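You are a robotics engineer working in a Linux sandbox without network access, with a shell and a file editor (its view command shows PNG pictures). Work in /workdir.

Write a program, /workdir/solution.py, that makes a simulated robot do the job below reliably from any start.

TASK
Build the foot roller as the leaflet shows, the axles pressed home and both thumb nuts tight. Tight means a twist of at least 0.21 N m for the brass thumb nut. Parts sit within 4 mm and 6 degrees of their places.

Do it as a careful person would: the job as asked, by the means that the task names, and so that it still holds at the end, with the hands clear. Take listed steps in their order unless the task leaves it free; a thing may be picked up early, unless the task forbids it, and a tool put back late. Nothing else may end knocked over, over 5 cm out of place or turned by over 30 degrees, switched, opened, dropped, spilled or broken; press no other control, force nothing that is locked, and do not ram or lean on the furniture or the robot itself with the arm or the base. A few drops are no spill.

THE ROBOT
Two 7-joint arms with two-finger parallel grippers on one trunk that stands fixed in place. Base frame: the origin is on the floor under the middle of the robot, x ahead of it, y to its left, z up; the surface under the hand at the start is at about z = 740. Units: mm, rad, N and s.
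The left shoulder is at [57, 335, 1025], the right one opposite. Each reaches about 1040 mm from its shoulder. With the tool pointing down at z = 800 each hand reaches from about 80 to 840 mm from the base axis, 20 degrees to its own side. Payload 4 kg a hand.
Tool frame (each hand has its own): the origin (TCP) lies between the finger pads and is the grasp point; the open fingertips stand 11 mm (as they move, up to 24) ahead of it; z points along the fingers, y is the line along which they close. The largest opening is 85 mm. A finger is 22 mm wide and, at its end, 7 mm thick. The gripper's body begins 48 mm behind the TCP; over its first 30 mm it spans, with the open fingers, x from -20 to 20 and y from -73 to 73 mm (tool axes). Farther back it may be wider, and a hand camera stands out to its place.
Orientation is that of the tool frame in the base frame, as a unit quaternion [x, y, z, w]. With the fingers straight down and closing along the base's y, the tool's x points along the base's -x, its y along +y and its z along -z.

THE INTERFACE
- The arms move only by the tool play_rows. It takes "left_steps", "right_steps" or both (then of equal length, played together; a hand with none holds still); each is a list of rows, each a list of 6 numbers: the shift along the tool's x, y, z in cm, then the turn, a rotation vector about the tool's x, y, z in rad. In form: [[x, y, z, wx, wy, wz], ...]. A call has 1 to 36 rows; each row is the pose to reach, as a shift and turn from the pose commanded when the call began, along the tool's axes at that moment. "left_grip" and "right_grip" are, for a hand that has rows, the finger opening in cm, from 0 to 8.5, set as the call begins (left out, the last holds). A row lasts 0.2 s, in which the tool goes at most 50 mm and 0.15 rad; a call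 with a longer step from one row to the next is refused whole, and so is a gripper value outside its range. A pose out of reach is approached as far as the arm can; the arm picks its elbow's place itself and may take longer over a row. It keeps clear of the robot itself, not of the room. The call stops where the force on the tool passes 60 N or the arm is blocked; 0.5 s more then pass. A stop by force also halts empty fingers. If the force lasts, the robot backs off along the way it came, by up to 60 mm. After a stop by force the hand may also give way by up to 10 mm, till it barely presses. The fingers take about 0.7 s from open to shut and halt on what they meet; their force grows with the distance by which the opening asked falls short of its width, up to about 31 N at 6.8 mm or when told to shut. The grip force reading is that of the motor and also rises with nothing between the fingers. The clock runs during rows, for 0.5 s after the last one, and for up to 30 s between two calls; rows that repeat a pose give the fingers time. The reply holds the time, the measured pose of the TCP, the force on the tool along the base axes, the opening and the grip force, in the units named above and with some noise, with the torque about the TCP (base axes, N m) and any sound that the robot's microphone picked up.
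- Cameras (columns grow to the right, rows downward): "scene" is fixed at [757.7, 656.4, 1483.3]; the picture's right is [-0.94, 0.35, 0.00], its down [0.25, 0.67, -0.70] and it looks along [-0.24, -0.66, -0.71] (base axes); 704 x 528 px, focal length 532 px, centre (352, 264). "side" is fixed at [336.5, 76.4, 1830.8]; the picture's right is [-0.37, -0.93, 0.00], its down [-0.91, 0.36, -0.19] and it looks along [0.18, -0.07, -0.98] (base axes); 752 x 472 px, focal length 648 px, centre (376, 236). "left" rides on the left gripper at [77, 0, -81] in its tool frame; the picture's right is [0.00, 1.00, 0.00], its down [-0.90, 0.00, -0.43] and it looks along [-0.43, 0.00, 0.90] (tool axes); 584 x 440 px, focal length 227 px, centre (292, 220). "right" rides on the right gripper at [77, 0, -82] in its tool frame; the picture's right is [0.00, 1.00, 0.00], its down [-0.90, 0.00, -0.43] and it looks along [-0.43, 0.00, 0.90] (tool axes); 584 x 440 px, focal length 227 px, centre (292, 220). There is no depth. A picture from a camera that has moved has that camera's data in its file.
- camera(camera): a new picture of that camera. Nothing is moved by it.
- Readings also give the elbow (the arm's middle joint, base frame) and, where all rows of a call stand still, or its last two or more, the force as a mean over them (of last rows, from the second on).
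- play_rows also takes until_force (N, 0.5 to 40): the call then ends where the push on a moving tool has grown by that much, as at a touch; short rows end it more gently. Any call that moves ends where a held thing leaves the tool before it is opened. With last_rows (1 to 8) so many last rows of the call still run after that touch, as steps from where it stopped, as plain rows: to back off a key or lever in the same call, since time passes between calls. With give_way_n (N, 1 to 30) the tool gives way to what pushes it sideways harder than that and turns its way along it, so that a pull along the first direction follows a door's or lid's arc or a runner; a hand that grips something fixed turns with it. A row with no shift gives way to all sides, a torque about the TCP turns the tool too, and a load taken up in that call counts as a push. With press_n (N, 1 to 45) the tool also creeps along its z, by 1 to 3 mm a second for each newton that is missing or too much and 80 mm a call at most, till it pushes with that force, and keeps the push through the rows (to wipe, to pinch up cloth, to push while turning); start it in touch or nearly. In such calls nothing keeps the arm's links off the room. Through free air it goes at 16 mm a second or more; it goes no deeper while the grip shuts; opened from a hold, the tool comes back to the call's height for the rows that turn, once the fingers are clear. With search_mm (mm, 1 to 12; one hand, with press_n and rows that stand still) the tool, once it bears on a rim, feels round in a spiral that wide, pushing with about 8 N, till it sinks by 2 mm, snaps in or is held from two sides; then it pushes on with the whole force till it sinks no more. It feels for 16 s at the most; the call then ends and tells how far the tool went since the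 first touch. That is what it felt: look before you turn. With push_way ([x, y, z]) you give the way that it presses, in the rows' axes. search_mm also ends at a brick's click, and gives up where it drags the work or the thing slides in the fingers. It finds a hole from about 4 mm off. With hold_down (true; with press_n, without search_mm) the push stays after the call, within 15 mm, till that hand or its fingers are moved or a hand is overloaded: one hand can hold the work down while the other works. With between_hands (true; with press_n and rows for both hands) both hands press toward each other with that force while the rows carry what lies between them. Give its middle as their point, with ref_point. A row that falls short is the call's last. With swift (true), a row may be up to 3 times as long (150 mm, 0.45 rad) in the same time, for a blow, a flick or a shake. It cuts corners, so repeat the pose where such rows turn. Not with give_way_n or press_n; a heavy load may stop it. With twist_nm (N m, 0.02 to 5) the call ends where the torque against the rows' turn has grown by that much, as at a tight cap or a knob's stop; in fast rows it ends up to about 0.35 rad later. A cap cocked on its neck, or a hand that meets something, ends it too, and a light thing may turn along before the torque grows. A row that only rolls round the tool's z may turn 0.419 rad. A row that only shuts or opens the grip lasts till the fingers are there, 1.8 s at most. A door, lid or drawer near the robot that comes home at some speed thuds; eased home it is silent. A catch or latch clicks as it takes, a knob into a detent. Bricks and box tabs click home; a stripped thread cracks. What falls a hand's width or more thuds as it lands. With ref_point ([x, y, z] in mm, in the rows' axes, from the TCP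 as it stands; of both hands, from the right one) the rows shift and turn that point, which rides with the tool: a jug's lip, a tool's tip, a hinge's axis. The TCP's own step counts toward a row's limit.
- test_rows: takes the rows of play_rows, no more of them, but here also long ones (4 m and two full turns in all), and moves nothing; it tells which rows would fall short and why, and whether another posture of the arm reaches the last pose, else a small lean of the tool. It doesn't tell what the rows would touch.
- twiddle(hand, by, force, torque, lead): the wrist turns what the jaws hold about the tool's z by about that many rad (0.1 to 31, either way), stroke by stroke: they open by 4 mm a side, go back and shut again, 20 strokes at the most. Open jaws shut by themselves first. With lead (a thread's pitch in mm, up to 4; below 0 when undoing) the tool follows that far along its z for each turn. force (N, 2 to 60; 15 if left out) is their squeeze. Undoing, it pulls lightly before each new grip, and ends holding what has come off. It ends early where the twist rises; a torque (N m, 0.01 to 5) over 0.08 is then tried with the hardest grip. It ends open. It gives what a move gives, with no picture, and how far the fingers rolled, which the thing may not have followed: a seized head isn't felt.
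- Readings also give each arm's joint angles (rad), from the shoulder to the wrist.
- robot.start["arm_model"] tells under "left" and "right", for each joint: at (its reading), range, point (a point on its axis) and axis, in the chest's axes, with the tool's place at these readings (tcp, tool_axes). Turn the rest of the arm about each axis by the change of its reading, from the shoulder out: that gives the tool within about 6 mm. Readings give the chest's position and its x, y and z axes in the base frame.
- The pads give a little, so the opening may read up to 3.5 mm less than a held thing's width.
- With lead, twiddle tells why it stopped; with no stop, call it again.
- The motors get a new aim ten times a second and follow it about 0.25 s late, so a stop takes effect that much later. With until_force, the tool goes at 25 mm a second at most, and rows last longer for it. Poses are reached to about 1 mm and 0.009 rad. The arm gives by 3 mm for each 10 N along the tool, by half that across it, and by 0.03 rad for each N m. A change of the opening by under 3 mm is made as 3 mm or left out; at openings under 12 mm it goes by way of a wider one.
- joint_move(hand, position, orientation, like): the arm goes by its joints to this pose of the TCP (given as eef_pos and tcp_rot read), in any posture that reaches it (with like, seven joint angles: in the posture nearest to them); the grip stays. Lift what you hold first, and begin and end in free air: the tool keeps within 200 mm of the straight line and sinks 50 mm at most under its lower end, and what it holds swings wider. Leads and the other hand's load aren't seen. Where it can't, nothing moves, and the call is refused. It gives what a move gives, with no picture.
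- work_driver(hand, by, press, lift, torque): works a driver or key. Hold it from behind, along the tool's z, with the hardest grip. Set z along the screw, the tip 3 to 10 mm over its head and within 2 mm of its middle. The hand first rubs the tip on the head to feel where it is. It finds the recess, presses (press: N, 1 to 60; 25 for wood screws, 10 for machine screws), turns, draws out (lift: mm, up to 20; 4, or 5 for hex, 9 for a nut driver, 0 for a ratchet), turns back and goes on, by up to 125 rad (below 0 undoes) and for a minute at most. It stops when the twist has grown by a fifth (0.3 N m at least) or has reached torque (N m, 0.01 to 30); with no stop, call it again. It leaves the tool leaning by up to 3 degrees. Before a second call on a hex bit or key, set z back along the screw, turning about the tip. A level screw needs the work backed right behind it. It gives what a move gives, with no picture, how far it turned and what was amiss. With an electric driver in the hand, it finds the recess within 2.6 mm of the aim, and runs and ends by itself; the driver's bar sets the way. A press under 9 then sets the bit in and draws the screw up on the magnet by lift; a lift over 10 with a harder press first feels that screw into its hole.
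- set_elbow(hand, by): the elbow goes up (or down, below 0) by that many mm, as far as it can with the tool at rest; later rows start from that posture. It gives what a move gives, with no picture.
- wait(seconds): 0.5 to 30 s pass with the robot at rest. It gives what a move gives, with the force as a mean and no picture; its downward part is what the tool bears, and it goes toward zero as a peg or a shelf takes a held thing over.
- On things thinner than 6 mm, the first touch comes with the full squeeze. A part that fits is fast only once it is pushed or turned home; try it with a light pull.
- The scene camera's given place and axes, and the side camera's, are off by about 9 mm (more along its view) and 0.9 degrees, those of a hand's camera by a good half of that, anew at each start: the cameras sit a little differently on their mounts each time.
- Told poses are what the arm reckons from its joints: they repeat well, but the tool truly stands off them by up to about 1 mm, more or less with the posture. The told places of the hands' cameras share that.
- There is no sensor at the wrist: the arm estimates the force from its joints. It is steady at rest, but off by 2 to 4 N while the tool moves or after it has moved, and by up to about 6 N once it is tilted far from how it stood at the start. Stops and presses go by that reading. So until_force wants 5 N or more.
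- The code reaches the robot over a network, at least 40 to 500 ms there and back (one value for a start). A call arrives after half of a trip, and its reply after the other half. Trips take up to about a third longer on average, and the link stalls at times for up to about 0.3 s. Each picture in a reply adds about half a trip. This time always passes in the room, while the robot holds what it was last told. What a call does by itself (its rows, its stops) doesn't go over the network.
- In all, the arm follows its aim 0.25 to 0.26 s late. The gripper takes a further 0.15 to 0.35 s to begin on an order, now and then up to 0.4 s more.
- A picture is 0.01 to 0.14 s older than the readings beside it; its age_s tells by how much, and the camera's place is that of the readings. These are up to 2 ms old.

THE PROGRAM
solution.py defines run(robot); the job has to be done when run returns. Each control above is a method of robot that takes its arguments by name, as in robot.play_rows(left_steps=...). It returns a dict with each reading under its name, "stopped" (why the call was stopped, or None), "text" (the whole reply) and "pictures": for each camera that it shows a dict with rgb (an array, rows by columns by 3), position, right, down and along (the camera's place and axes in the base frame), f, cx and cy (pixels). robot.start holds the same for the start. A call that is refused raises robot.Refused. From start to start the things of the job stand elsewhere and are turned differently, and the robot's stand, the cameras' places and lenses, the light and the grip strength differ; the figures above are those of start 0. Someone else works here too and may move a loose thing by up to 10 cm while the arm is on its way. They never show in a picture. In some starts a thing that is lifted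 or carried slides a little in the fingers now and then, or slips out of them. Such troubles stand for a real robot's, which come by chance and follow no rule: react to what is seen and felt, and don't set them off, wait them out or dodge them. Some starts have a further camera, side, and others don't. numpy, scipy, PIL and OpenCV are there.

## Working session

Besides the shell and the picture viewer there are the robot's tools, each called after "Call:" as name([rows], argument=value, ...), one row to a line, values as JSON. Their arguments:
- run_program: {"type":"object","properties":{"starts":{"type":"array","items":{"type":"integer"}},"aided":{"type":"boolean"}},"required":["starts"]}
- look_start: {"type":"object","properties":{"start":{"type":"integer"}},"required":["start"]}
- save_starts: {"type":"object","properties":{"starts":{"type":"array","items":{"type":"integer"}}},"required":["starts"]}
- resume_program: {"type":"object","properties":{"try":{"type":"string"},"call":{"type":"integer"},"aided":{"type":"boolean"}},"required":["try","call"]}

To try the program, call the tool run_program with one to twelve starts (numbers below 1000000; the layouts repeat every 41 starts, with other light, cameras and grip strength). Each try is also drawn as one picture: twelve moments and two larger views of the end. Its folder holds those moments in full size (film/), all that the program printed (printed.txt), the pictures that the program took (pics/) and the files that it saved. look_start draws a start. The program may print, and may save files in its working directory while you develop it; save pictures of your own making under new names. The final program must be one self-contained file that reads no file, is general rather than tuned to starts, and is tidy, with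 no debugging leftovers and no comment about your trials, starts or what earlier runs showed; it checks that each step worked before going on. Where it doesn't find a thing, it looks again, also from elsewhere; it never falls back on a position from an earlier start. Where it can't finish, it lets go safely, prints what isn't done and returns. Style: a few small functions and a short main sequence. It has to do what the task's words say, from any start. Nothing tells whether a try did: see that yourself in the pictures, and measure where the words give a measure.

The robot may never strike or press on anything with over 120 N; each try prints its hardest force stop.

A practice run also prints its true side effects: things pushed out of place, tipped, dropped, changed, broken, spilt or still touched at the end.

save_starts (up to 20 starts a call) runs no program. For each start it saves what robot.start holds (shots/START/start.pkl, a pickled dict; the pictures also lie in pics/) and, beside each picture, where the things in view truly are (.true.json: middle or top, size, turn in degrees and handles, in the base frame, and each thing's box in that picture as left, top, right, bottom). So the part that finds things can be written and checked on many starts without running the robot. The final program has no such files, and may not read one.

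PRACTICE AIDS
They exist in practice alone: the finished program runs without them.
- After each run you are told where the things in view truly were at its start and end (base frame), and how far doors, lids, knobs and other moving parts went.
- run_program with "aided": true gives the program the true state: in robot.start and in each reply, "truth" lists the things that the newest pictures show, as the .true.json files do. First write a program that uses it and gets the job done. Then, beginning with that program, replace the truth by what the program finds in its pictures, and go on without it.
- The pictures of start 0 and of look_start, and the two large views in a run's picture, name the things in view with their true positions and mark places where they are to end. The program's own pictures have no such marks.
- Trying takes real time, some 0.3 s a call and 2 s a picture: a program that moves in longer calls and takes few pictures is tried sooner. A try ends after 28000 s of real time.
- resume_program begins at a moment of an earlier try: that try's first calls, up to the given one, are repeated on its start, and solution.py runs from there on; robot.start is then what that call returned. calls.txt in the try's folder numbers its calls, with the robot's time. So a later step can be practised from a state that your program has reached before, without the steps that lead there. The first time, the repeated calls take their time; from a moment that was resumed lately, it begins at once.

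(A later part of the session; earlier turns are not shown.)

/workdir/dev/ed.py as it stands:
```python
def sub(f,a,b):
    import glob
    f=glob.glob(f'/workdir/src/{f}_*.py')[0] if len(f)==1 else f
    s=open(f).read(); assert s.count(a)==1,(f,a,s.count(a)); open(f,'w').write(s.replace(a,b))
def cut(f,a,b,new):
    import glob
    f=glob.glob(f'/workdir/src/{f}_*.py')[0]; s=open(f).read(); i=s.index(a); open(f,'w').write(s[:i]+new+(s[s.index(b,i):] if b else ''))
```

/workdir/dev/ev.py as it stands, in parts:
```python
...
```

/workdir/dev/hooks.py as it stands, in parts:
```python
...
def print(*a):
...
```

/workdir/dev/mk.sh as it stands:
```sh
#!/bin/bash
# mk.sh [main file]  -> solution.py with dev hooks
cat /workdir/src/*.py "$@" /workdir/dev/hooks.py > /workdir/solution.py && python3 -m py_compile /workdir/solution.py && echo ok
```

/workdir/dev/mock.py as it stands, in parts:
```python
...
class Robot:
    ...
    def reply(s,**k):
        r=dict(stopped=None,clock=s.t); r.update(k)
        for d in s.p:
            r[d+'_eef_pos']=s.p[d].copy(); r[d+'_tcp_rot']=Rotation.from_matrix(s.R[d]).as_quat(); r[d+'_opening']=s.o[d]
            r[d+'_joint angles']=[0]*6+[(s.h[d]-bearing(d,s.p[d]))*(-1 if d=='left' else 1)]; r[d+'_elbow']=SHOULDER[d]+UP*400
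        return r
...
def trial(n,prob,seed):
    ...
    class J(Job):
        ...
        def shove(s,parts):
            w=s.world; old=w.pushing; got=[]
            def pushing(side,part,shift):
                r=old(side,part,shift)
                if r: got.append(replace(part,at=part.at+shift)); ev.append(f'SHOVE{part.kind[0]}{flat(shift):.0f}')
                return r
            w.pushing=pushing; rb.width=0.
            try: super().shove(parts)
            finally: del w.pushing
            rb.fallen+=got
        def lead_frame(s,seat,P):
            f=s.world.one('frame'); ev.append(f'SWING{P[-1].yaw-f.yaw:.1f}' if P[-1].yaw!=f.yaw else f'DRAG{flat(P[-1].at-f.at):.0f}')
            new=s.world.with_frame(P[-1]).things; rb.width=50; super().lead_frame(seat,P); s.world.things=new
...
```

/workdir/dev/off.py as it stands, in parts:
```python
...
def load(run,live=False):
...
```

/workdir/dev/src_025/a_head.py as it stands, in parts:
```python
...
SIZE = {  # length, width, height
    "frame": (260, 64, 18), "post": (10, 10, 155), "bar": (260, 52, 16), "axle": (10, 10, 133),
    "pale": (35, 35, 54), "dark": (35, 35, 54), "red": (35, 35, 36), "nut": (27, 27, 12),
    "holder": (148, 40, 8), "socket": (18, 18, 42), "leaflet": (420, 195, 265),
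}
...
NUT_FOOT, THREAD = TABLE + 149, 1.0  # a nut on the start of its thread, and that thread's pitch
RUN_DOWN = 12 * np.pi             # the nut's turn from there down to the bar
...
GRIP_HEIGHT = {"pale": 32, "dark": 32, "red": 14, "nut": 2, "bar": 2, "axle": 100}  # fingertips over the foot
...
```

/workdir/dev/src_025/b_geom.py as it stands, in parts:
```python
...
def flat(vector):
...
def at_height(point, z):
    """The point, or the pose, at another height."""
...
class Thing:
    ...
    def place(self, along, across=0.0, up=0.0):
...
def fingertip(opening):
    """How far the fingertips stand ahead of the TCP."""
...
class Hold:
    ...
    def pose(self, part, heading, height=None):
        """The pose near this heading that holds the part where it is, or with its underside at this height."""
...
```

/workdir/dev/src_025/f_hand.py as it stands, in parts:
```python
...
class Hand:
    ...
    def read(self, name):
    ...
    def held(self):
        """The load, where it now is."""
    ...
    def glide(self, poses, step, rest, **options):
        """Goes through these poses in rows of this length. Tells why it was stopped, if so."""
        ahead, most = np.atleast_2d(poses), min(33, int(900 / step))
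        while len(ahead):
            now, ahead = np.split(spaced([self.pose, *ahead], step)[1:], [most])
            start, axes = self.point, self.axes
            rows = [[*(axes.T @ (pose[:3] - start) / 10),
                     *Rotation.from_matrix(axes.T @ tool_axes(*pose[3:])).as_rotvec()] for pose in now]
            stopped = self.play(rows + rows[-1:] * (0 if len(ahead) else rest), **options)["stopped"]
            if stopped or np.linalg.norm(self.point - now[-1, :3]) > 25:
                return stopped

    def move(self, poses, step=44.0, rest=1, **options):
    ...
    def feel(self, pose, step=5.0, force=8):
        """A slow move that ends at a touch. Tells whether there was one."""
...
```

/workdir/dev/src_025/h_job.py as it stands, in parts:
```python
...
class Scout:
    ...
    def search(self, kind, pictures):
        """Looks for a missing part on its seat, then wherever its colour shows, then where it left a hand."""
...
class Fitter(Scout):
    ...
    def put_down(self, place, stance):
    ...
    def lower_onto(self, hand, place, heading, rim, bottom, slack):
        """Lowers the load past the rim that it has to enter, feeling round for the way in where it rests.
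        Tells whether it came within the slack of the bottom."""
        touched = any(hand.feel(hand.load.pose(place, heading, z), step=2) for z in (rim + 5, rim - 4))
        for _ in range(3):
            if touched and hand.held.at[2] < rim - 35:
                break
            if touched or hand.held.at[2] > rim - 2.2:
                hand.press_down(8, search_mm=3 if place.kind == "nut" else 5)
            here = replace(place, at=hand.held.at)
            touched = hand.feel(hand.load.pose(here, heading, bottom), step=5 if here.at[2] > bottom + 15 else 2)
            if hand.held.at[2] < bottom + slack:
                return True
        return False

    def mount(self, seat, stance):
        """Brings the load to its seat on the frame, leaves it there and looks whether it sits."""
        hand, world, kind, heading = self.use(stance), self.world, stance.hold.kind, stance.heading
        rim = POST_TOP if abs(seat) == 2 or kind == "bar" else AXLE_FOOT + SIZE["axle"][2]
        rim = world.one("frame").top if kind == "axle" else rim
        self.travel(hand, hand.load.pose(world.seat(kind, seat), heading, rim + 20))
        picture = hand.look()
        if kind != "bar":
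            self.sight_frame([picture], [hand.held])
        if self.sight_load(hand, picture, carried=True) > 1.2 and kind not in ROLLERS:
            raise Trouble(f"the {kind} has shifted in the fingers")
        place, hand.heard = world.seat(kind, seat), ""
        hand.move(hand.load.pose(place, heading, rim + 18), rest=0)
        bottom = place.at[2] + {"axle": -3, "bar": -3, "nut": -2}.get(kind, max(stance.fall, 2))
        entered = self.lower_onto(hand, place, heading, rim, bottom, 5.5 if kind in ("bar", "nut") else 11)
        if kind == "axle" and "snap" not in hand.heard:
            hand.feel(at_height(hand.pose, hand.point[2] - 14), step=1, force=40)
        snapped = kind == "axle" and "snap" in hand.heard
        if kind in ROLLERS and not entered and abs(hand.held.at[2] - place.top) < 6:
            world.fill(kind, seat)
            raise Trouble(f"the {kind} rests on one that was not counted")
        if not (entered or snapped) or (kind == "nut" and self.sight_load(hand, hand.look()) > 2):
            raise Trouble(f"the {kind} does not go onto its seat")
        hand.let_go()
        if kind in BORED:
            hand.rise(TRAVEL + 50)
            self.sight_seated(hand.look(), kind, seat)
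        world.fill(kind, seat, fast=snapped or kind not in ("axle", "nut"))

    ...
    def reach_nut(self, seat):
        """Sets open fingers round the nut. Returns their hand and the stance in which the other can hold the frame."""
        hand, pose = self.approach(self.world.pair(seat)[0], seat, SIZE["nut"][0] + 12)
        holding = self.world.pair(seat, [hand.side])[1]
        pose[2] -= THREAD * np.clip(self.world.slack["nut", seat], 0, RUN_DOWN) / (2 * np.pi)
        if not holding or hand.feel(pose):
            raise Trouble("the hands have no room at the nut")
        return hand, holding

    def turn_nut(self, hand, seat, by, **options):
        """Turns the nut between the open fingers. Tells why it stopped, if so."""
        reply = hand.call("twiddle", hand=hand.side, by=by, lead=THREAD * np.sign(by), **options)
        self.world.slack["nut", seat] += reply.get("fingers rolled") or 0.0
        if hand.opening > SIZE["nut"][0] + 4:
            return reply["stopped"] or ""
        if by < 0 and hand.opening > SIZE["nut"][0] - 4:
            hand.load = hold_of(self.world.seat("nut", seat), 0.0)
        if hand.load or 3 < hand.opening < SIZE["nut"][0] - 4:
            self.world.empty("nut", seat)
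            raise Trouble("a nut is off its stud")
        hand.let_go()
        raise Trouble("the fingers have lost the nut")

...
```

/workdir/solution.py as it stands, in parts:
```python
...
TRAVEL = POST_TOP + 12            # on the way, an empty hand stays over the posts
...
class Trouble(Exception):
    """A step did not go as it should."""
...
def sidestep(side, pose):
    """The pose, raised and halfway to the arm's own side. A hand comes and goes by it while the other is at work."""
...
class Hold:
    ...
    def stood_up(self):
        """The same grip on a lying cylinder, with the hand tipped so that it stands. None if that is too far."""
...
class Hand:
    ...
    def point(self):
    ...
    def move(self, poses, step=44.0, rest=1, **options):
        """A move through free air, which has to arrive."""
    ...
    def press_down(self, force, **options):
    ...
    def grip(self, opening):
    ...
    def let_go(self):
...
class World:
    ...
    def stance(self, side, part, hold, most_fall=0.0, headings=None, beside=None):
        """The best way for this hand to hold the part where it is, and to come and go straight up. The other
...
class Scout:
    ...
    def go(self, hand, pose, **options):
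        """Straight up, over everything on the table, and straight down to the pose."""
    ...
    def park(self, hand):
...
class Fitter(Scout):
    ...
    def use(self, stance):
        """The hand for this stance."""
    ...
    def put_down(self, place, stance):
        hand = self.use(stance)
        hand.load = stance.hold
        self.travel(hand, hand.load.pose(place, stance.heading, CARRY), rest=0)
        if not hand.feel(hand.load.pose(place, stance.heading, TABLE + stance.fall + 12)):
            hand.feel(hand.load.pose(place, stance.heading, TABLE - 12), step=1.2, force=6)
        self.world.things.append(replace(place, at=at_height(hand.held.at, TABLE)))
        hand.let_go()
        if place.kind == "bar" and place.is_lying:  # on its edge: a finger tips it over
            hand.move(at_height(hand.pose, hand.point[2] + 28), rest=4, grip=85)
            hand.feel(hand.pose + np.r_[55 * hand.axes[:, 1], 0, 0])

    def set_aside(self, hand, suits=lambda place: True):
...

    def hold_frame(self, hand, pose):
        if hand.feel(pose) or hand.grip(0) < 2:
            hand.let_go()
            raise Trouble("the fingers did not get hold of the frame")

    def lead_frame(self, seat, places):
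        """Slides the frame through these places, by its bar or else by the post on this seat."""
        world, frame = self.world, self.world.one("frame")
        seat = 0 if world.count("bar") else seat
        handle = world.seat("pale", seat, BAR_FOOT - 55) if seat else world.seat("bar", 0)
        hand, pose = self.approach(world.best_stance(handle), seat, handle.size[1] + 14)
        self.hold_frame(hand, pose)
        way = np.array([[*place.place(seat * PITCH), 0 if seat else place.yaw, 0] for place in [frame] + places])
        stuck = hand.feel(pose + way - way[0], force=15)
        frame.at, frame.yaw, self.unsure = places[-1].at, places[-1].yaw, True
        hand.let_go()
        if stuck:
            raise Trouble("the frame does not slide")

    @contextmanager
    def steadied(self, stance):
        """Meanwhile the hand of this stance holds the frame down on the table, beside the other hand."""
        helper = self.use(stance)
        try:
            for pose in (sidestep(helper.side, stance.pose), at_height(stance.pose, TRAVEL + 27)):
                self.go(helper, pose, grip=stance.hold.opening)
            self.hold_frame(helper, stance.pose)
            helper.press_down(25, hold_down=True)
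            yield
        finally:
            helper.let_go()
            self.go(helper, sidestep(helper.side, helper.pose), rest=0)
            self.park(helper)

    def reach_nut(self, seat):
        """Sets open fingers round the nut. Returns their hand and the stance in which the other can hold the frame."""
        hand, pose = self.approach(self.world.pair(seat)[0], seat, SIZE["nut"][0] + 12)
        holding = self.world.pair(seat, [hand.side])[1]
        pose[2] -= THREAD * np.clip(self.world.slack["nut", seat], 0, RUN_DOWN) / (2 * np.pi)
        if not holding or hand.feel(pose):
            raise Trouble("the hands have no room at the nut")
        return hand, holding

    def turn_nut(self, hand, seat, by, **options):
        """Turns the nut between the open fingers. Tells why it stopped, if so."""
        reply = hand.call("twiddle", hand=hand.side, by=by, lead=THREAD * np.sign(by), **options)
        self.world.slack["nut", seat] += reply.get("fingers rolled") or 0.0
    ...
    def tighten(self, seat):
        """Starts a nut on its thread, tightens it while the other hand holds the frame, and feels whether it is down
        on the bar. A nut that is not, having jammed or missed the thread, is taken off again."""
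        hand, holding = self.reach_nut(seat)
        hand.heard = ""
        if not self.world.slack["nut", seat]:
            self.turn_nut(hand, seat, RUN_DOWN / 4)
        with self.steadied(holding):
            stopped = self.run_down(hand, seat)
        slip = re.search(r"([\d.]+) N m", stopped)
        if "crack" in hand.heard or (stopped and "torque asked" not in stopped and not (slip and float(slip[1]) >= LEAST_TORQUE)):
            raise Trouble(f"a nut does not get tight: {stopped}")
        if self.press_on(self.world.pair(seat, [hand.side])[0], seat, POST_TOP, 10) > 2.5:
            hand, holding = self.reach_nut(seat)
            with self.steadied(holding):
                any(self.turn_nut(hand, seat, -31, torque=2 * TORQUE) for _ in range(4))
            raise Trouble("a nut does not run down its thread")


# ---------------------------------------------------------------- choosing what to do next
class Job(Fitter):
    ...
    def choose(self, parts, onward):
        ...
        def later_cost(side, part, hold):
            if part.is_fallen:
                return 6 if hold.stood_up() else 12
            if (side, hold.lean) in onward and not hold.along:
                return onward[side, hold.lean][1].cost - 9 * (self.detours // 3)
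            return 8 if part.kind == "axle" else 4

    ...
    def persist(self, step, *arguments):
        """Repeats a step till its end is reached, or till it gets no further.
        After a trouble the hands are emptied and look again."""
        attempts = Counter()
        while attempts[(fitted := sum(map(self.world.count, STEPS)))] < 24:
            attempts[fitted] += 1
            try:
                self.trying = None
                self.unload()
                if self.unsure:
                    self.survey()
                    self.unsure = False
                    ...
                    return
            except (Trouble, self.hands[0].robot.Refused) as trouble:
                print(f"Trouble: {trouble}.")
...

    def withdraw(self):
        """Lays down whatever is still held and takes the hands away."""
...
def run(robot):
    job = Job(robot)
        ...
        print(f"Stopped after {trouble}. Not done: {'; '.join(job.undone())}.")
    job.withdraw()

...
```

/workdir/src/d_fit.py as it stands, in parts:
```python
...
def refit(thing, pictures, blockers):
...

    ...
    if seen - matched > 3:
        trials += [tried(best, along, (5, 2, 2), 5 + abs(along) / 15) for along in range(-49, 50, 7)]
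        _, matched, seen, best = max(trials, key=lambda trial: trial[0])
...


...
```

```bash
cd /workdir && cat > /tmp/e.py <<'E'
import sys; sys.path.insert(0,'/workdir/dev')
from ed import *
sub('d','range(-49, 50, 7)','range(-98, 99, 7)')
sub('f','''            if stopped or np.linalg.norm(self.point - now[-1, :3]) > 25:
                return stopped
''','''            gaps = np.linalg.norm(now[:, :3] - self.point, axis=1)
            if "left the tool" in str(stopped):  # empty fingers have only lost touch
                ahead = np.r_[now[gaps.argmin():], ahead]
            elif stopped or gaps[-1] > 25:
                return stopped
''')
sub('h','''        for _ in range(3):
            if touched and hand.held.at[2] < rim - 35:
                break
''','''        for _ in range(3):
            if "snap" in hand.heard or (touched and hand.held.at[2] < rim - 35):
                break
''')
sub('h','''        if kind == "axle" and "snap" not in hand.heard:
''','''        self.unsure |= flat(hand.held.at - place.at) > 3  # the frame may have been dragged along
        if kind == "axle" and "snap" not in hand.heard:
''')
sub('h','''        pose[2] -= THREAD * np.clip(self.world.slack["nut", seat], 0, RUN_DOWN) / (2 * np.pi)
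''','')
sub('h','''        """Turns the nut between the open fingers. Tells why it stopped, if so."""
''','''        """Turns the nut between the open fingers, which first follow it down. Tells why it stopped, if so."""
        sunk = THREAD * np.clip(self.world.slack["nut", seat], 0, RUN_DOWN) / (2 * np.pi)
        if sunk:
            hand.feel(at_height(hand.pose, NUT_FOOT - sunk + GRIP_HEIGHT["nut"] + fingertip(SIZE["nut"][0])))
''')
E
python3 /tmp/e.py; bash dev/mk.sh; for d in runs/02[45]_*; do grep -o "'heard': '[^']*'" $d/log.txt; done | sort | uniq -c; python3 dev/nuts.py 025_start44 025_start46 025_start61 | tr -d ','
```

```text
ok
     70 'heard': 'snap'
     15 'heard': 'thud'
== 025_start44
 482r [562 -61 914] f- r9.4/4 ; PRESS l-0.45 F[-8 2 25] ; 490r [563 -61 913] f15 r12.7/5 ; 491r [564 -61 913] f15 r15.7/6 ; 492r [563 -61 913] f15 r2.1/4 TORQUE;## proud 1.3 {('nut' -2): 40.0}
 615l [584 137 913] f- r9.4/5 ; PRESS l-0.46 F[-7 0 26] ; 623l [589 138 913] f15 r15.4/6 ; 624l [590 138 913] f15 r12.6/5 ; 625l [590 138 914] f15 r6.9/6 TORQUE;## Trouble: the right hand was stopped i
 PRESS l-0.30 F[-8 -3 26] ; 662l [596 138 912] f60 r10.3/8 TORQUE;## proud 1.3 {('nut' 2): 54.6}  ## The 
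== 025_start46
 738r [544 -192 914] f- r9.4/4 ; PRESS l-0.46 F[-7 4 26] ; 746r [544 -192 913] f15 r12.9/5 ; 747r [545 -192 910] f15 r12.6/5 ; 748r [543 -191 912] f15 r10.3/6 TORQUE;## proud 0.7 {('nut' -2): 45.2}
 788l [602 -13 913] f- r9.4/5 ; PRESS l-0.45 F[-5 -2 26] ; 796l [605 -13 913] f15 r15.5/6 ; 797l [604 -14 913] f15 r15.7/6 ; 798l [606 -14 915] f15 r12.6/5 ; 799l [607 -14 916] f60 r12.6/5 ;## Trouble: the right hand was stopped i
 PRESS l-0.30 F[-6 -2 26] ; 837l [613 -15 911] f60 r12.4/5 ;## Trouble: the right hand was stopped i
== 025_start61
 423r [509 -17 912] f- r9.4/4 ; PRESS l-0.45 F[-6 2 26] ; 431r [509 -18 912] f15 r15.9/6 ; 432r [510 -17 913] f15 r12.6/5 ; 433r [510 -17 913] f15 r0.8/2 TORQUE;## proud 0.9 {('nut' -2): 38.7}
 500l [521 168 913] f- r9.4/4 ; PRESS l-0.46 F[-4 -4 26] ; 508l [524 170 911] f15 r12.9/5 ; 509l [524 170 909] f15 r12.6/5 ; 510l [524 170 910] f15 r2.9/3 TORQUE;## Trouble: the right hand was stopped i
 PRESS l-0.30 F[-5 -2 25] ; 549l [526 170 910] f15 r0.0/2 TORQUE;## Trouble: the right hand was stopped i
 PRESS l-0.45 F[-5 -3 25] ; 586l [529 172 911] f15 r5.1/4 TORQUE;## proud 1.4 {('nut' 2): 42.8}  ## The 
```

```bash
cd /workdir && python3 dev/ev.py 025_start46 225 470 | cut -c1-150; python3 dev/ev.py 025_start76 50 150 | cut -c1-150;  python3 dev/tr.py 025_start76 axle 50 | cut -c1-600; python3 dev/ev.py 025_start44 85 160 | cut -c1-150; python3 dev/tr.py 025_start44 axle 85 | cut -c1-400
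```

```text
229 #69 r pick p[542 -173 871] h1.11 l0.00 o9.9 
240 #71 r let_go/mount p[555 -146 865] h1.15 l0.00 o21.6 
247 #72 r feel/press_on/_po2/press_home p[553 -146 887] h1.14 l-0.00 o0.0 ## proud -15.0 {('axle', -1): 0.0}  ## Trouble: an axle does not go home.
282 #85 r pick p[502 -113 765] h0.84 l-0.00 o9.9 
289 #85 r let_go/put_down/set_aside p[658 -225 765] h-2.30 l0.00 o21.6 
296 #87 r pick p[676 -205 768] h-2.30 l-0.45 o9.6 
298 #87 r go/travel/put_down p[675 -205 830] h-2.27 l-0.44 o0.0 ## Trouble: the axle slipped out of the right hand.
332 #100 r pick p[673 -205 767] h-2.29 l-0.44 o9.6 
340 #100 r let_go/put_down/set_aside p[630 -202 807] h1.57 l1.11 o21.6 
347 #102 r pick p[630 -180 864] h0.26 l0.00 o0.0 
348 #102 r pick p[630 -180 864] h0.26 l0.00 o24.0 ## Trouble: the fingers did not shut on the axle.
396 #118 r pick p[642 -253 767] h-1.45 l-0.45 o9.6 
403 #118 r let_go/put_down/set_aside p[628 -250 806] h1.49 l1.12 o21.6 
410 #120 r pick p[629 -227 864] h0.18 l-0.00 o0.0 
411 #120 r pick p[629 -227 864] h0.18 l-0.00 o24.0 ## Trouble: the fingers did not shut on the axle.
446 #133 r pick p[669 -194 767] h-2.45 l-0.45 o9.9 
454 #133 r let_go/put_down/set_aside p[701 -202 835] h1.54 l1.11 o21.6 
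461 #135 r pick p[700 -179 865] h0.23 l0.15 o9.9 
55 #16 r pick p[634 -257 870] h0.13 l0.00 o9.9 
57 #17 r rise/go/travel p[635 -256 927] h0.13 l0.00 o0.0 ## Trouble: the axle slipped out of the right hand.
110 #38 r pick p[624 -206 870] h0.22 l-0.00 o9.9 
121 #40 r let_go/mount p[492 11 866] h0.93 l0.01 o21.7 
128 #41 r pick p[614 -157 870] h0.30 l-0.00 o9.9 
139 #43 r let_go/mount p[495 -82 867] h1.05 l0.01 o22.4 
146 #44 r pick p[632 -255 870] h0.14 l-0.00 o9.5 
#40 c115 mount 490 10 844 0 0 | #41 c125 pick 492 11 813 0 0 | #43 c133 mount 495 -83 844 1 -126 | #44 c143 pick 495 -83 813 0 0 | #46 c151 mount 493 -35 825 1 -100 | #47 c163 pick 488 -95 813 0 0 | #47 c163 pick 484 -1 813 0 0 | #47 c163 pick 486 -48 813 0 0 | #186 c624 look_from 487 -2 813 0 0 | #194 c657 mount 491 -97 813 0 0 | #194 c657 mount 490 -50 813 0 0 | 
89 #22 r pick p[705 -184 871] h0.22 l0.14 o9.9 
91 #23 r rise/go/travel p[704 -185 927] h0.22 l0.14 o0.0 ## Trouble: the axle slipped out of the right hand.
152 #44 r pick p[703 -186 871] h0.23 l0.14 o9.7 
#22 c86 pick 579 78 813 0 0 | #46 c157 mount 570 -15 845 0 0 | #47 c167 pick 570 -15 813 0 0 | #156 c564 mount 573 -15 813 0 0 | #157 c573 look_from 573 -5 813 0 0 | #157 c573 look_from 579 89 813 0 0 | #157 c573 look_from 576 42 813 0 0 | #172 c632 look_from 579 -3 813 0 0 | #172 c632 look_from 586 91 813 0 0 | #172 c632 look_from 583 44 813 0 0 | #181 c671 look_from 584 -2 813 0 0 | #181 c671 lo
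```

```bash
cd /workdir && cat > dev/t41.py <<'E'
import glob,re
for d in sorted(glob.glob('/workdir/runs/02[0-9]_*')):
    try: L=open(d+'/log.txt').read().split('\n')
    except: continue
    for i,l in enumerate(L):
        m=re.search(r'let_go/put_down.* p(\[.*?\]) h(\S+) l(1\.\d+).* o(2\d\.\d)',l)
        if m:
            nxt=next((re.search(r' o(\S+)',k)[1] if 'grip/pick' in k else k[-30:] for k in L[i:] if 'grip/pick' in k or '##' in k),None)
            pk=next(k for k in L[i::-1] if 'grip/pick' in k); b=re.search(r' p(\[.*?\]) h(\S+) l(\S+) F(\[.*?\])',L[i-1]); q=re.search(r' p(\[.*?\]) h(\S+) l(\S+) F(\[.*?\])',pk)
            n=re.search(r' p(\[.*?\]) h(\S+) l(\S+)',L[i+1])
            print(d[15:17],d[23:],i+1,'z',eval(m[1])[2],'tilt',round(float(b[3])-float(q[3])-1.571,3),'F',b[4],'S' if 'stopped' in L[i-1] else '-','S' if 'stopped' in L[i-2] else '-','h',m[2],'shift',[round(x-y,1) for x,y in zip(eval(m[1]),eval(b[1]))],'rise',[round(x-y,1) for x,y in zip(eval(n[1]),eval(m[1]))],'->',nxt)
E
python3 dev/t41.py | tr -d ','
```

```text
22 16 116 z 833.3 tilt 0.0 F [1.4 1.8 8.3] - - h -1.816 shift [0.0 0.1 -0.1] rise [-0.5 -1.0 90.6] -> 9.6
22 17 155 z 807.6 tilt 0.005 F [0.9 2.7 0.4] S - h 1.857 shift [0.0 -0.1 -0.1] rise [0.0 -0.4 119.5] -> 0.0
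22 17 212 z 832.2 tilt 0.003 F [1.4 3.5 0.3] S - h 1.908 shift [0.0 0.0 0.0] rise [-0.1 -0.1 95.0] -> 10.0
22 22 98 z 805.5 tilt -0.001 F [0.6 2.4 1.1] S - h -1.711 shift [-0.1 0.0 0.0] rise [-0.4 0.9 120.6] -> 10.1
22 22 404 z 808.3 tilt 0.001 F [1.6 -0.4 0.5] S - h -2.105 shift [0.0 0.0 -0.1] rise [0.0 0.2 117.4] -> 10.1
22 27 135 z 805.7 tilt 0.008 F [1.0 3.7 2.4] S - h 1.207 shift [-0.8 -0.2 0.3] rise [-0.2 -0.5 120.9] -> 10.1
22 9 179 z 807.3 tilt -0.001 F [0.7 -0.5 1.6] S - h -1.369 shift [0.0 0.1 -0.1] rise [-0.3 0.9 119.7] -> 9.9
24 27 196 z 806.0 tilt 0.01 F [0.9 3.7 3.5] S - h 1.642 shift [0.0 -0.1 0.0] rise [-0.2 0.6 121.1] -> 0.0
24 27 246 z 819.8 tilt 0.006 F [-0.2 3.2 3.0] S - h 1.687 shift [0.4 -0.5 0.0] rise [0.1 -0.3 107.4] -> 10.1
24 63 137 z 834.8 tilt 0.008 F [2.8 -1.0 1.2] S - h -0.938 shift [-0.1 0.1 0.1] rise [-1.4 0.2 92.2] -> 9.9
24 77 129 z 821.2 tilt 0.0 F [2.9 0.4 0.9] S - h -1.774 shift [0.0 0.1 -0.1] rise [-0.6 0.1 104.7] -> 0.0
25 46 340 z 807.0 tilt 0.006 F [0.7 -1.5 2.3] S - h 1.574 shift [-0.5 0.2 0.1] rise [-0.4 -0.2 119.7] -> 0.0
25 46 403 z 806.5 tilt 0.008 F [0.6 -1.5 1.7] S - h 1.494 shift [0.0 0.0 -0.1] rise [-0.4 0.3 119.5] -> 0.0
25 46 454 z 835.1 tilt -0.002 F [1.0 -0.4 1.9] S - h 1.548 shift [-0.9 -0.5 0.1] rise [0.5 -0.6 91.5] -> 9.9
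```

```bash
cd /workdir && cat > dev/t42.py <<'E'
import sys,pickle,glob,re,numpy as np
for d in sorted(glob.glob('/workdir/runs/02[45]_*')):
    rec=pickle.load(open(d+'/rec.pkl','rb')); out={-1:[],1:[]}; fr=None
    for r in rec:
        fr=next((t for t in r['truth'] or [] if 'frame' in t['name']),None)
        if not fr: continue
        y=np.radians(fr['yaw']); u=np.array([np.cos(y),np.sin(y)])
        for t in r['truth']:
            if 'nut' in t['name'] and 880<t['centre'][2]<892:
                s=int(np.sign((np.array(t['centre'][:2])-fr['centre'][:2])@u)); v=(round((t['yaw']-fr['yaw'])%360),round(fr['yaw']))
                if not out[s] or out[s][-1][1]!=v: out[s].append((r['call'],v))
    if out[1] or out[-1]: print(d[15:],*['|'+' '.join(f'c{c}:{v[0]}({v[1]})' for c,v in o) for o in out.values()])
E
python3 dev/t42.py; python3 - <<'E'
import pickle
rec=pickle.load(open('/workdir/runs/025_start77/rec.pkl','rb'))
print([t for r in rec[-3:] for t in r['truth'] if 'nut' in t['name']][:1])
E
```

```text
[]
```

```bash
cd /workdir && python3 - <<'E'
import pickle,glob
for d in sorted(glob.glob('/workdir/runs/0[12]*')):
    try: rec=pickle.load(open(d+'/rec.pkl','rb'))
    except: continue
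    o=[(r['call'],t['centre'][2],t['yaw']) for r in rec if isinstance(r,dict) for t in r.get('truth') or [] if 'nut' in t['name'] and t['centre'][2]>800]
    if o: print(d[14:],o[:12])
E
ls runs/025_start77; tail -5 runs/025_start77/calls.txt | cut -c1-400; sed -n 437p runs/025_start77/calls.txt | cut -c1-400
```

```text
019_start6 [(5, 890.0, 105.0)]
calls.txt
film
film.png
log.txt
pics
printed.txt
rec.pkl
solution.py
500 1226.8 s play_rows
501 1227.8 s play_rows
502 1233.2 s play_rows
503 1234.1 s play_rows
504 1238.2 s play_rows
437 928.1 s twiddle
```

```bash
cd /workdir && cat > /tmp/e.py <<'E'
import sys; sys.path.insert(0,'/workdir/dev')
from ed import *
cut('h','    def hold_frame(self, hand, pose):','    def lead_frame(','')
sub('h','''        self.hold_frame(hand, pose)
''','''        if hand.feel(pose) or hand.grip(0) < 2:
            hand.let_go()
            raise Trouble("the fingers did not get hold of the frame")
''')
cut('h','    @contextmanager','    def reach_nut(','''    @contextmanager
    def steadied(self, stance):
        """Meanwhile the hand of this stance presses the frame onto the table. Its fingertips stand on the bar
        to both sides of a stud and grip nothing, lest they loosen a nut that is on it."""
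        helper = self.use(stance)
        try:
            for pose in (sidestep(helper.side, stance.pose), at_height(stance.pose, TRAVEL + 27)):
                self.go(helper, pose, grip=stance.hold.opening)
            if helper.feel(stance.pose):
                raise Trouble("the fingers met something over the bar")
            helper.grip(SIZE["nut"][0] + 8)
            helper.press_down(25, hold_down=True)
            if helper.read("contact_force")[2] < 10 or helper.point[2] < stance.pose[2] - 14:
                raise Trouble("the fingers do not hold the frame down")
            yield
        finally:
            self.go(helper, sidestep(helper.side, helper.pose), rest=0)
            self.park(helper)

''')
sub('h','''            raise Trouble("a nut does not run down its thread")
''','''            raise Trouble("a nut does not run down its thread")
        print(f"The nut on seat {seat} is down on the bar and tight: {stopped or 'the hardest grip slips on it'}.")
''')
sub('h','''                return 6 if hold.stood_up() else 12
''','''                return 8 - min(hold.along, 30) / 12 if hold.stood_up() else 14  # best stood up by its upper half
''')
sub('h','''        hand.let_go()
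        if place.kind == "bar" and place.is_lying:''','''        hand.let_go()
        if place.kind == "axle" and not place.is_lying:  # easily upset
            hand.grip(36)
            hand.move(at_height(hand.pose, place.top + 30), step=8, rest=0)
        if place.kind == "bar" and place.is_lying:''')
sub('h','except (Trouble, self.hands[0].robot.Refused) as trouble:','except (Trouble, ValueError, self.hands[0].robot.Refused) as trouble:')
sub('z','''    job.withdraw()''','''    finally:
        job.withdraw()''')
sub('/workdir/dev/mock.py',"r[d+'_opening']=s.o[d]","r[d+'_opening']=s.o[d]; r[d+'_contact_force']=[0,0,25]")
E
python3 /tmp/e.py; cat src/*.py > solution.py; python3 -m pyflakes solution.py 2>&1 | head; awk 'length>120' solution.py | wc -l; awk 'length>120 {print length}' solution.py | sort -n | tail -3
python3 - <<'E'
import re,collections
s=open('/workdir/solution.py').read(); c=collections.Counter(re.findall(r'\w+',s))
names=re.findall(r'^\s*(?:def|class) (\w+)',s,re.M)+re.findall(r'\b[A-Z][A-Z_]+\b',s)+['re','Counter','contextmanager','suppress','field','replace','cached_property','lru_cache','minimize','least_squares']
print({n for n in names if c[n]<2})
E
awk 'length>120 {print FILENAME":"FNR": "$0}' src/*.py | cut -c5-
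```

```text
python3.13: No module named pyflakes
24
130
132
134
{'MORPH_OPEN', 'BORDER_REPLICATE', 'RETR_EXTERNAL', 'INTER_CUBIC', '__post_init__', 'MORPH_ELLIPSE', 'LINE_AA', 'RETR_LIST'}
b_geom.py:139:     """The pose this far from the shoulder, facing away from it. A pose is the TCP's x, y and z, a heading and a lean."""
c_pic.py:65:                 mask = cv2.dilate(cv2.erode(mask, np.ones((3, 3))), cv2.getStructuringElement(cv2.MORPH_ELLIPSE, (5, 5)))
d_fit.py:141:     return taken_in(thing, layers, 0.85) / (taken_in(thing, [(picture, abs(image)) for picture, image in layers], 0.85) + 60)
d_fit.py:166:     levels = [TABLE] + [piece.top for piece in known if piece.kind in ("frame", "bar") and piece.distance(rough.at) < 15]
e_find.py:8:     return tuple(np.clip(np.round((points - GRID[0, 0])[..., :2] / CELL).astype(int), 0, np.array(GRID.shape[:2]) - 1).T)
e_find.py:66:     return [Thing("leaflet", strip.place(0, depth / 2 - 35), strip.yaw, (length, depth, 5), parts=steps)] * (score > 0.6)
g_world.py:157:             votes = table_map(pictures, COLOUR[kind], [level - TABLE + min(shape.size) / 2], lookalikes(kind, self.pieces()))
g_world.py:159:             found += [(score, replace(spot, at=at_height(spot.at, level))) for score, spot in find_all(votes, shape, 0.15, 3, area)]
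g_world.py:164:         """The part, if it stands near where it was lost: an axle by its bright end, the others on a board by their bore."""
g_world.py:170:             votes = sum(table_map([picture], "steel", [foot + SIZE["axle"][2] - 2], rods) for picture in close + pictures)
g_world.py:251:             replace(thing, at=moved.place(*turned(thing.at - frame.at, -frame.yaw)), yaw=thing.yaw + moved.yaw - frame.yaw)
g_world.py:294:         """The first free spot that suits a part in this hold, upright if the hand can tip it so, and the stance there."""
g_world.py:310:             return min(room(shift), 70) + min(self.inside[cell_of(part.at + shift)], 90) - max(far, 620) - flat(shift) / 8
g_world.py:328:             tip.middle = [0, 0, fingertip(0)] + (SIZE["post"][2] / 2 - 2 - 11 * abs(np.sin(lean))) * tool_axes(0, lean)[2]
h_job.py:62:         pictures = [self.look_from(hand, outward(hand.side, radius - back, angle, 945, lean) + [0, 0, 0, turn, 0], rest=2)
h_job.py:113:                 part = world.find_upright(rough, self.inspect(at_height(rough.at, BAR_FOOT)), nearest(pictures, rough, 4))
h_job.py:114:                 if part and all(piece.distance(part.at) > 5 for piece in world.pieces() if piece.is_round and piece.kind != "socket"):
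h_job.py:189:         if not (room and flat(part.at - planned.at) < 5 or self.world.stance(hand.side, part, hold, headings=[heading])):
h_job.py:226:         spot = self.world.spot(hand.side, hand.load, hand.held, suits) or self.world.spot(hand.side, hand.load, hand.held)
h_job.py:399:         if "crack" in hand.heard or (stopped and "torque asked" not in stopped and not (slip and float(slip[1]) >= LEAST_TORQUE)):
h_job.py:426:         options = [(later_cost(hand.side, part, hold) + 0.3 * hand.parked - 30 * (part in urgent), hand.side, part, hold)
h_job.py:454:         return not self.clear_away([thing for thing in self.world.things if thing.kind in STEPS and not free(thing)], free)
h_job.py:472:             near = [thing for thing in self.world.things if thing.kind in STEPS and thing is not part and gap(thing) < 70]
h_job.py:504:         """Fits the parts of one of the leaflet's steps and makes each fast, with the frame where the hands get at it."""
```

```bash
cd /workdir && ls && wc -l src/*.py && awk 'length>120 {print FILENAME":"FNR": "$0}' src/*.py; cat dev/m2.sh; cat dev/mk.sh
```

```text
__pycache__
dev
pics
runs
shots
solution.py
src
start0
   60 src/a_head.py
  270 src/b_geom.py
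   85 src/c_pic.py
  184 src/d_fit.py
   88 src/e_find.py
  137 src/f_hand.py
  360 src/g_world.py
  563 src/h_job.py
   13 src/z_main.py
 1760 total
src/b_geom.py:139:     """The pose this far from the shoulder, facing away from it. A pose is the TCP's x, y and z, a heading and a lean."""
src/c_pic.py:65:                 mask = cv2.dilate(cv2.erode(mask, np.ones((3, 3))), cv2.getStructuringElement(cv2.MORPH_ELLIPSE, (5, 5)))
src/d_fit.py:141:     return taken_in(thing, layers, 0.85) / (taken_in(thing, [(picture, abs(image)) for picture, image in layers], 0.85) + 60)
src/d_fit.py:166:     levels = [TABLE] + [piece.top for piece in known if piece.kind in ("frame", "bar") and piece.distance(rough.at) < 15]
src/e_find.py:8:     return tuple(np.clip(np.round((points - GRID[0, 0])[..., :2] / CELL).astype(int), 0, np.array(GRID.shape[:2]) - 1).T)
src/e_find.py:66:     return [Thing("leaflet", strip.place(0, depth / 2 - 35), strip.yaw, (length, depth, 5), parts=steps)] * (score > 0.6)
src/g_world.py:157:             votes = table_map(pictures, COLOUR[kind], [level - TABLE + min(shape.size) / 2], lookalikes(kind, self.pieces()))
src/g_world.py:159:             found += [(score, replace(spot, at=at_height(spot.at, level))) for score, spot in find_all(votes, shape, 0.15, 3, area)]
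src/g_world.py:164:         """The part, if it stands near where it was lost: an axle by its bright end, the others on a board by their bore."""
src/g_world.py:170:             votes = sum(table_map([picture], "steel", [foot + SIZE["axle"][2] - 2], rods) for picture in close + pictures)
src/g_world.py:251:             replace(thing, at=moved.place(*turned(thing.at - frame.at, -frame.yaw)), yaw=thing.yaw + moved.yaw - frame.yaw)
src/g_world.py:294:         """The first free spot that suits a part in this hold, upright if the hand can tip it so, and the stance there."""
src/g_world.py:310:             return min(room(shift), 70) + min(self.inside[cell_of(part.at + shift)], 90) - max(far, 620) - flat(shift) / 8
src/g_world.py:328:             tip.middle = [0, 0, fingertip(0)] + (SIZE["post"][2] / 2 - 2 - 11 * abs(np.sin(lean))) * tool_axes(0, lean)[2]
src/h_job.py:62:         pictures = [self.look_from(hand, outward(hand.side, radius - back, angle, 945, lean) + [0, 0, 0, turn, 0], rest=2)
src/h_job.py:113:                 part = world.find_upright(rough, self.inspect(at_height(rough.at, BAR_FOOT)), nearest(pictures, rough, 4))
src/h_job.py:114:                 if part and all(piece.distance(part.at) > 5 for piece in world.pieces() if piece.is_round and piece.kind != "socket"):
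src/h_job.py:189:         if not (room and flat(part.at - planned.at) < 5 or self.world.stance(hand.side, part, hold, headings=[heading])):
src/h_job.py:226:         spot = self.world.spot(hand.side, hand.load, hand.held, suits) or self.world.spot(hand.side, hand.load, hand.held)
src/h_job.py:399:         if "crack" in hand.heard or (stopped and "torque asked" not in stopped and not (slip and float(slip[1]) >= LEAST_TORQUE)):
src/h_job.py:426:         options = [(later_cost(hand.side, part, hold) + 0.3 * hand.parked - 30 * (part in urgent), hand.side, part, hold)
src/h_job.py:454:         return not self.clear_away([thing for thing in self.world.things if thing.kind in STEPS and not free(thing)], free)
src/h_job.py:472:             near = [thing for thing in self.world.things if thing.kind in STEPS and thing is not part and gap(thing) < 70]
src/h_job.py:504:         """Fits the parts of one of the leaflet's steps and makes each fast, with the frame where the hands get at it."""
export OMP_NUM_THREADS=1; cd /workdir; (timeout 570 python3 dev/mock.py --short "$@" 0 1 2 6 9 11 > /tmp/a.txt 2>&1 &  timeout 570 python3 dev/mock.py --short "$@" 15 16 22 28 34 36 > /tmp/b.txt 2>&1; wait); cat /tmp/a.txt /tmp/b.txt | sed -e 's/FELL //g; s/~-0.45//g; s/Stopped after too many attempts.*seat -\?[0-9] is[^,]*//; s/Trouble: //g'
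#!/bin/bash
# mk.sh [main file]  -> solution.py with dev hooks
cat /workdir/src/*.py "$@" /workdir/dev/hooks.py > /workdir/solution.py && python3 -m py_compile /workdir/solution.py && echo ok
```

```bash
cd /workdir && cat src/a_head.py src/f_hand.py src/z_main.py
```

```text
"""Builds the foot roller of the leaflet with two arms and their hand cameras.

The hands survey the table and calibrate their cameras on a wooden board. Then every part is
looked at again, picked, measured in the fingers, brought to its seat and checked there. After
any trouble the table is surveyed anew; a part that has fallen over is stood up first.
Lengths are in mm and angles in rad, in the base frame unless a comment says otherwise.
"""
import itertools
import re
from collections import Counter
from contextlib import contextmanager, suppress
from dataclasses import dataclass, field, replace
from functools import cached_property, lru_cache

import cv2
import numpy as np
from scipy.optimize import least_squares, minimize
from scipy.spatial.transform import Rotation

# ---------------------------------------------------------------- the kit and the robot

TABLE = 740.0
UP = np.array([0.0, 0.0, 1.0])
SIZE = {  # length, width, height
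    "frame": (260, 64, 18), "post": (10, 10, 155), "bar": (260, 52, 16), "axle": (10, 10, 133),
    "pale": (35, 35, 54), "dark": (35, 35, 54), "red": (35, 35, 36), "nut": (27, 27, 12),
    "holder": (148, 40, 8), "socket": (18, 18, 42), "leaflet": (420, 195, 265),
}
STEPS = {  # the leaflet's steps in their order: kind of part, its seats, parts on each seat
    "axle": ((-1, 0, 1), 1), "pale": ((-2, 2), 2), "dark": ((-1, 1), 2), "red": ((0,), 3),
    "bar": ((0,), 1), "nut": ((-2, 2), 1),
}
ROLLERS = ("pale", "dark", "red")
BORED = ROLLERS + ("nut",)
COLOUR = {"frame": "wood", "bar": "wood", "pale": "wood", "dark": "dark", "red": "red", "nut": "brass",
          "axle": "steel", "post": "steel"}
PITCH, SOCKET_PITCH = 47.0, 50.0  # between the seats of the frame (-2 to 2) and of the holder
AXLE_FOOT, BAR_FOOT, POST_TOP = TABLE + 6, TABLE + 127, TABLE + 155
NUT_FOOT, THREAD = TABLE + 149, 1.0  # a nut on the start of its thread, and that thread's pitch
RUN_DOWN = 12 * np.pi             # the nut's turn from there down to the bar
TORQUE, LEAST_TORQUE = 0.45, 0.3  # N m: what a nut is given, and what will do where the pads slip

GRIP_HEIGHT = {"pale": 32, "dark": 32, "red": 14, "nut": 2, "bar": 2, "axle": 100}  # fingertips over the foot
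TRAVEL = POST_TOP + 12            # on the way, an empty hand stays over the posts
CARRY = TABLE + 62                # and a load over the rollers on the table
LEANS = (0.0, 0.15, -0.15, 0.3, -0.3, 0.45, -0.45, 0.6, 0.75)
SHOULDER = {"left": np.array([57.0, 335.0, 1025.0]), "right": np.array([57.0, -335.0, 1025.0])}
OTHER = {"left": "right", "right": "left"}
UPPER_ARM, FOREARM, WRIST_TO_TCP = 421.0, 314.5, 309.5
LONGEST_SPAN = UPPER_ARM + FOREARM - 14


class Trouble(Exception):
    """A step did not go as it should."""


class Moved(Trouble):
    """A part is not as it was last seen, and the hand has touched nothing."""


# ---------------------------------------------------------------- the hands

class Hand:
    """One arm with its gripper and camera."""

    def __init__(self, robot, side, readings):
        self.robot, self.side, self.readings = robot, side, readings
        self.mount, self.parked, self.heard = np.zeros(6), False, ""
        self.load = None          # the hold of the part in the fingers
        self.left = None          # the last part, where it left them

    def call(self, control, **arguments):
        reply = getattr(self.robot, control)(**arguments)
        self.readings.update(reply)
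        self.heard += str(reply.get("heard") or "")
        return reply

    def read(self, name):
        return np.array(self.readings[f"{self.side}_{name}"], float)

    @property
    def point(self):
        return self.read("eef_pos")

    @property
    def axes(self):
        return Rotation.from_quat(self.read("tcp_rot")).as_matrix()

    @property
    def opening(self):
        return float(self.read("opening"))

    @property
    def pose(self):
        """The heading is unwound by the last joint, which is at zero with the camera away from the shoulder."""
        axes, roll = self.axes, self.read("joint angles")[6] * (-1 if self.side == "left" else 1)
        rough = bearing(self.side, self.point) + roll
        heading = rough + wrap(np.arctan2(axes[0, 1], -axes[1, 1]) - rough)
        return np.r_[self.point, heading, np.arctan2(axes[2, 0], -axes[2, 2])]

    @property
    def held(self):
        """The load, where it now is."""
        load, (heading, lean) = self.load, self.pose[3:]
        part = Thing(load.kind, np.zeros(3), heading + load.yaw, load.size, (lean - load.lean) * np.cos(load.yaw))
        return replace(part, at=self.point + self.axes @ load.middle - part.middle)

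    def body(self):
        """Points on the hand and its load, in the tool frame."""
        if not self.load:
            return gripper_points(50)
        return np.r_[gripper_points(self.load.width), (self.held.points() - self.point) @ self.axes]

    def play(self, rows, grip=None, **options):
        if grip is not None:
            options[f"{self.side}_grip"] = grip / 10
        self.parked = False
        reply = self.call("play_rows", **{f"{self.side}_steps": [list(map(float, row)) for row in rows]}, **options)
        if self.load and (self.opening < 0.5 * min(self.load.size) or "left the tool" in str(reply["stopped"])):
            self.left, self.load = self.held, None
            raise Trouble(f"the {self.left.kind} slipped out of the {self.side} hand")
        return reply

    def glide(self, poses, step, rest, **options):
        """Goes through these poses in rows of this length. Tells why it was stopped, if so."""
        ahead, most = np.atleast_2d(poses), min(33, int(900 / step))
        while len(ahead):
            now, ahead = np.split(spaced([self.pose, *ahead], step)[1:], [most])
            start, axes = self.point, self.axes
            rows = [[*(axes.T @ (pose[:3] - start) / 10),
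                     *Rotation.from_matrix(axes.T @ tool_axes(*pose[3:])).as_rotvec()] for pose in now]
            stopped = self.play(rows + rows[-1:] * (0 if len(ahead) else rest), **options)["stopped"]
            gaps = np.linalg.norm(now[:, :3] - self.point, axis=1)
            if "left the tool" in str(stopped):  # empty fingers have only lost touch
                ahead = np.r_[now[gaps.argmin():], ahead]
            elif stopped or gaps[-1] > 25:
                return stopped

    def move(self, poses, step=44.0, rest=1, **options):
        """A move through free air, which has to arrive."""
        goal = np.atleast_2d(poses)[-1]
        for way in (poses, goal, goal):
            stopped = self.glide(way, step, rest, **options)
            miss = np.linalg.norm(self.point - goal[:3])
            if stopped:
                raise Trouble(f"the {self.side} hand was {stopped}")
            if not (2 if rest else 6) < miss < 25:
                break
        if miss > 6:
            raise Trouble(f"the {self.side} hand does not get to {goal[:3].round()}")

    def feel(self, pose, step=5.0, force=8):
        """A slow move that ends at a touch. Tells whether there was one."""
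        return bool(self.glide(pose, step, 1, until_force=force))

    def press_down(self, force, **options):
        self.play([[0] * 6] * 8, press_n=force, push_way=[float(part) for part in self.axes.T @ -UP], **options)

    def rise(self, z):
        if z > self.point[2] + 3:
            self.move(at_height(self.pose, z), rest=0)

    def grip(self, opening):
        self.play([[0] * 6], grip=opening)
        return self.opening

    def let_go(self):
        if self.load:
            self.left, self.load = self.held, None
        self.grip(min(self.opening + 12, 85))

    def lay_down(self):
        """Lowers the load, if any, till it rests, and lets go."""
        if self.load:
            with suppress(Trouble):
                self.feel(at_height(self.pose, self.point[2] + TABLE - self.held.at[2]))
            self.let_go()

    def raise_elbow(self):
        """Keeps the elbow over the line to the wrist, away from the walls and the other arm."""
        aside = unit(bearing(self.side, wrist_of(self.pose)) + np.pi / 2)
        if abs((self.read("elbow") - SHOULDER[self.side]) @ aside) > 110:
            self.call("set_elbow", hand=self.side, by=200)

    def unwind(self):
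        """Takes the shoulder's joints back toward their middle if they have wound up. The hand has to be high up."""
        joints = self.read("joint angles")
        if max(abs(joints[[0, 2]])) > 1.8:
            with suppress(self.robot.Refused):
                self.call("joint_move", hand=self.side, position=self.point.tolist(),
                          orientation=self.read("tcp_rot").tolist(), like=(joints * [0, 0, 0, 1, 0, 1, 1]).tolist())

    def look(self):
        shot = self.call("camera", camera=self.side)["pictures"][self.side]
        return Picture(shot, self.mount, self.point, self.axes, self.opening)


def run(robot):
    job = Job(robot)
    try:
        for hand in job.hands:
            hand.rise(1050)
        job.persist(job.make_room)
        for kind in STEPS:
            job.persist(job.fit_parts, kind)
        print("The foot roller is built.")
    except Trouble as trouble:
        print(f"Stopped after {trouble}. Not done: {'; '.join(job.undone())}.")
    finally:
        job.withdraw()
```

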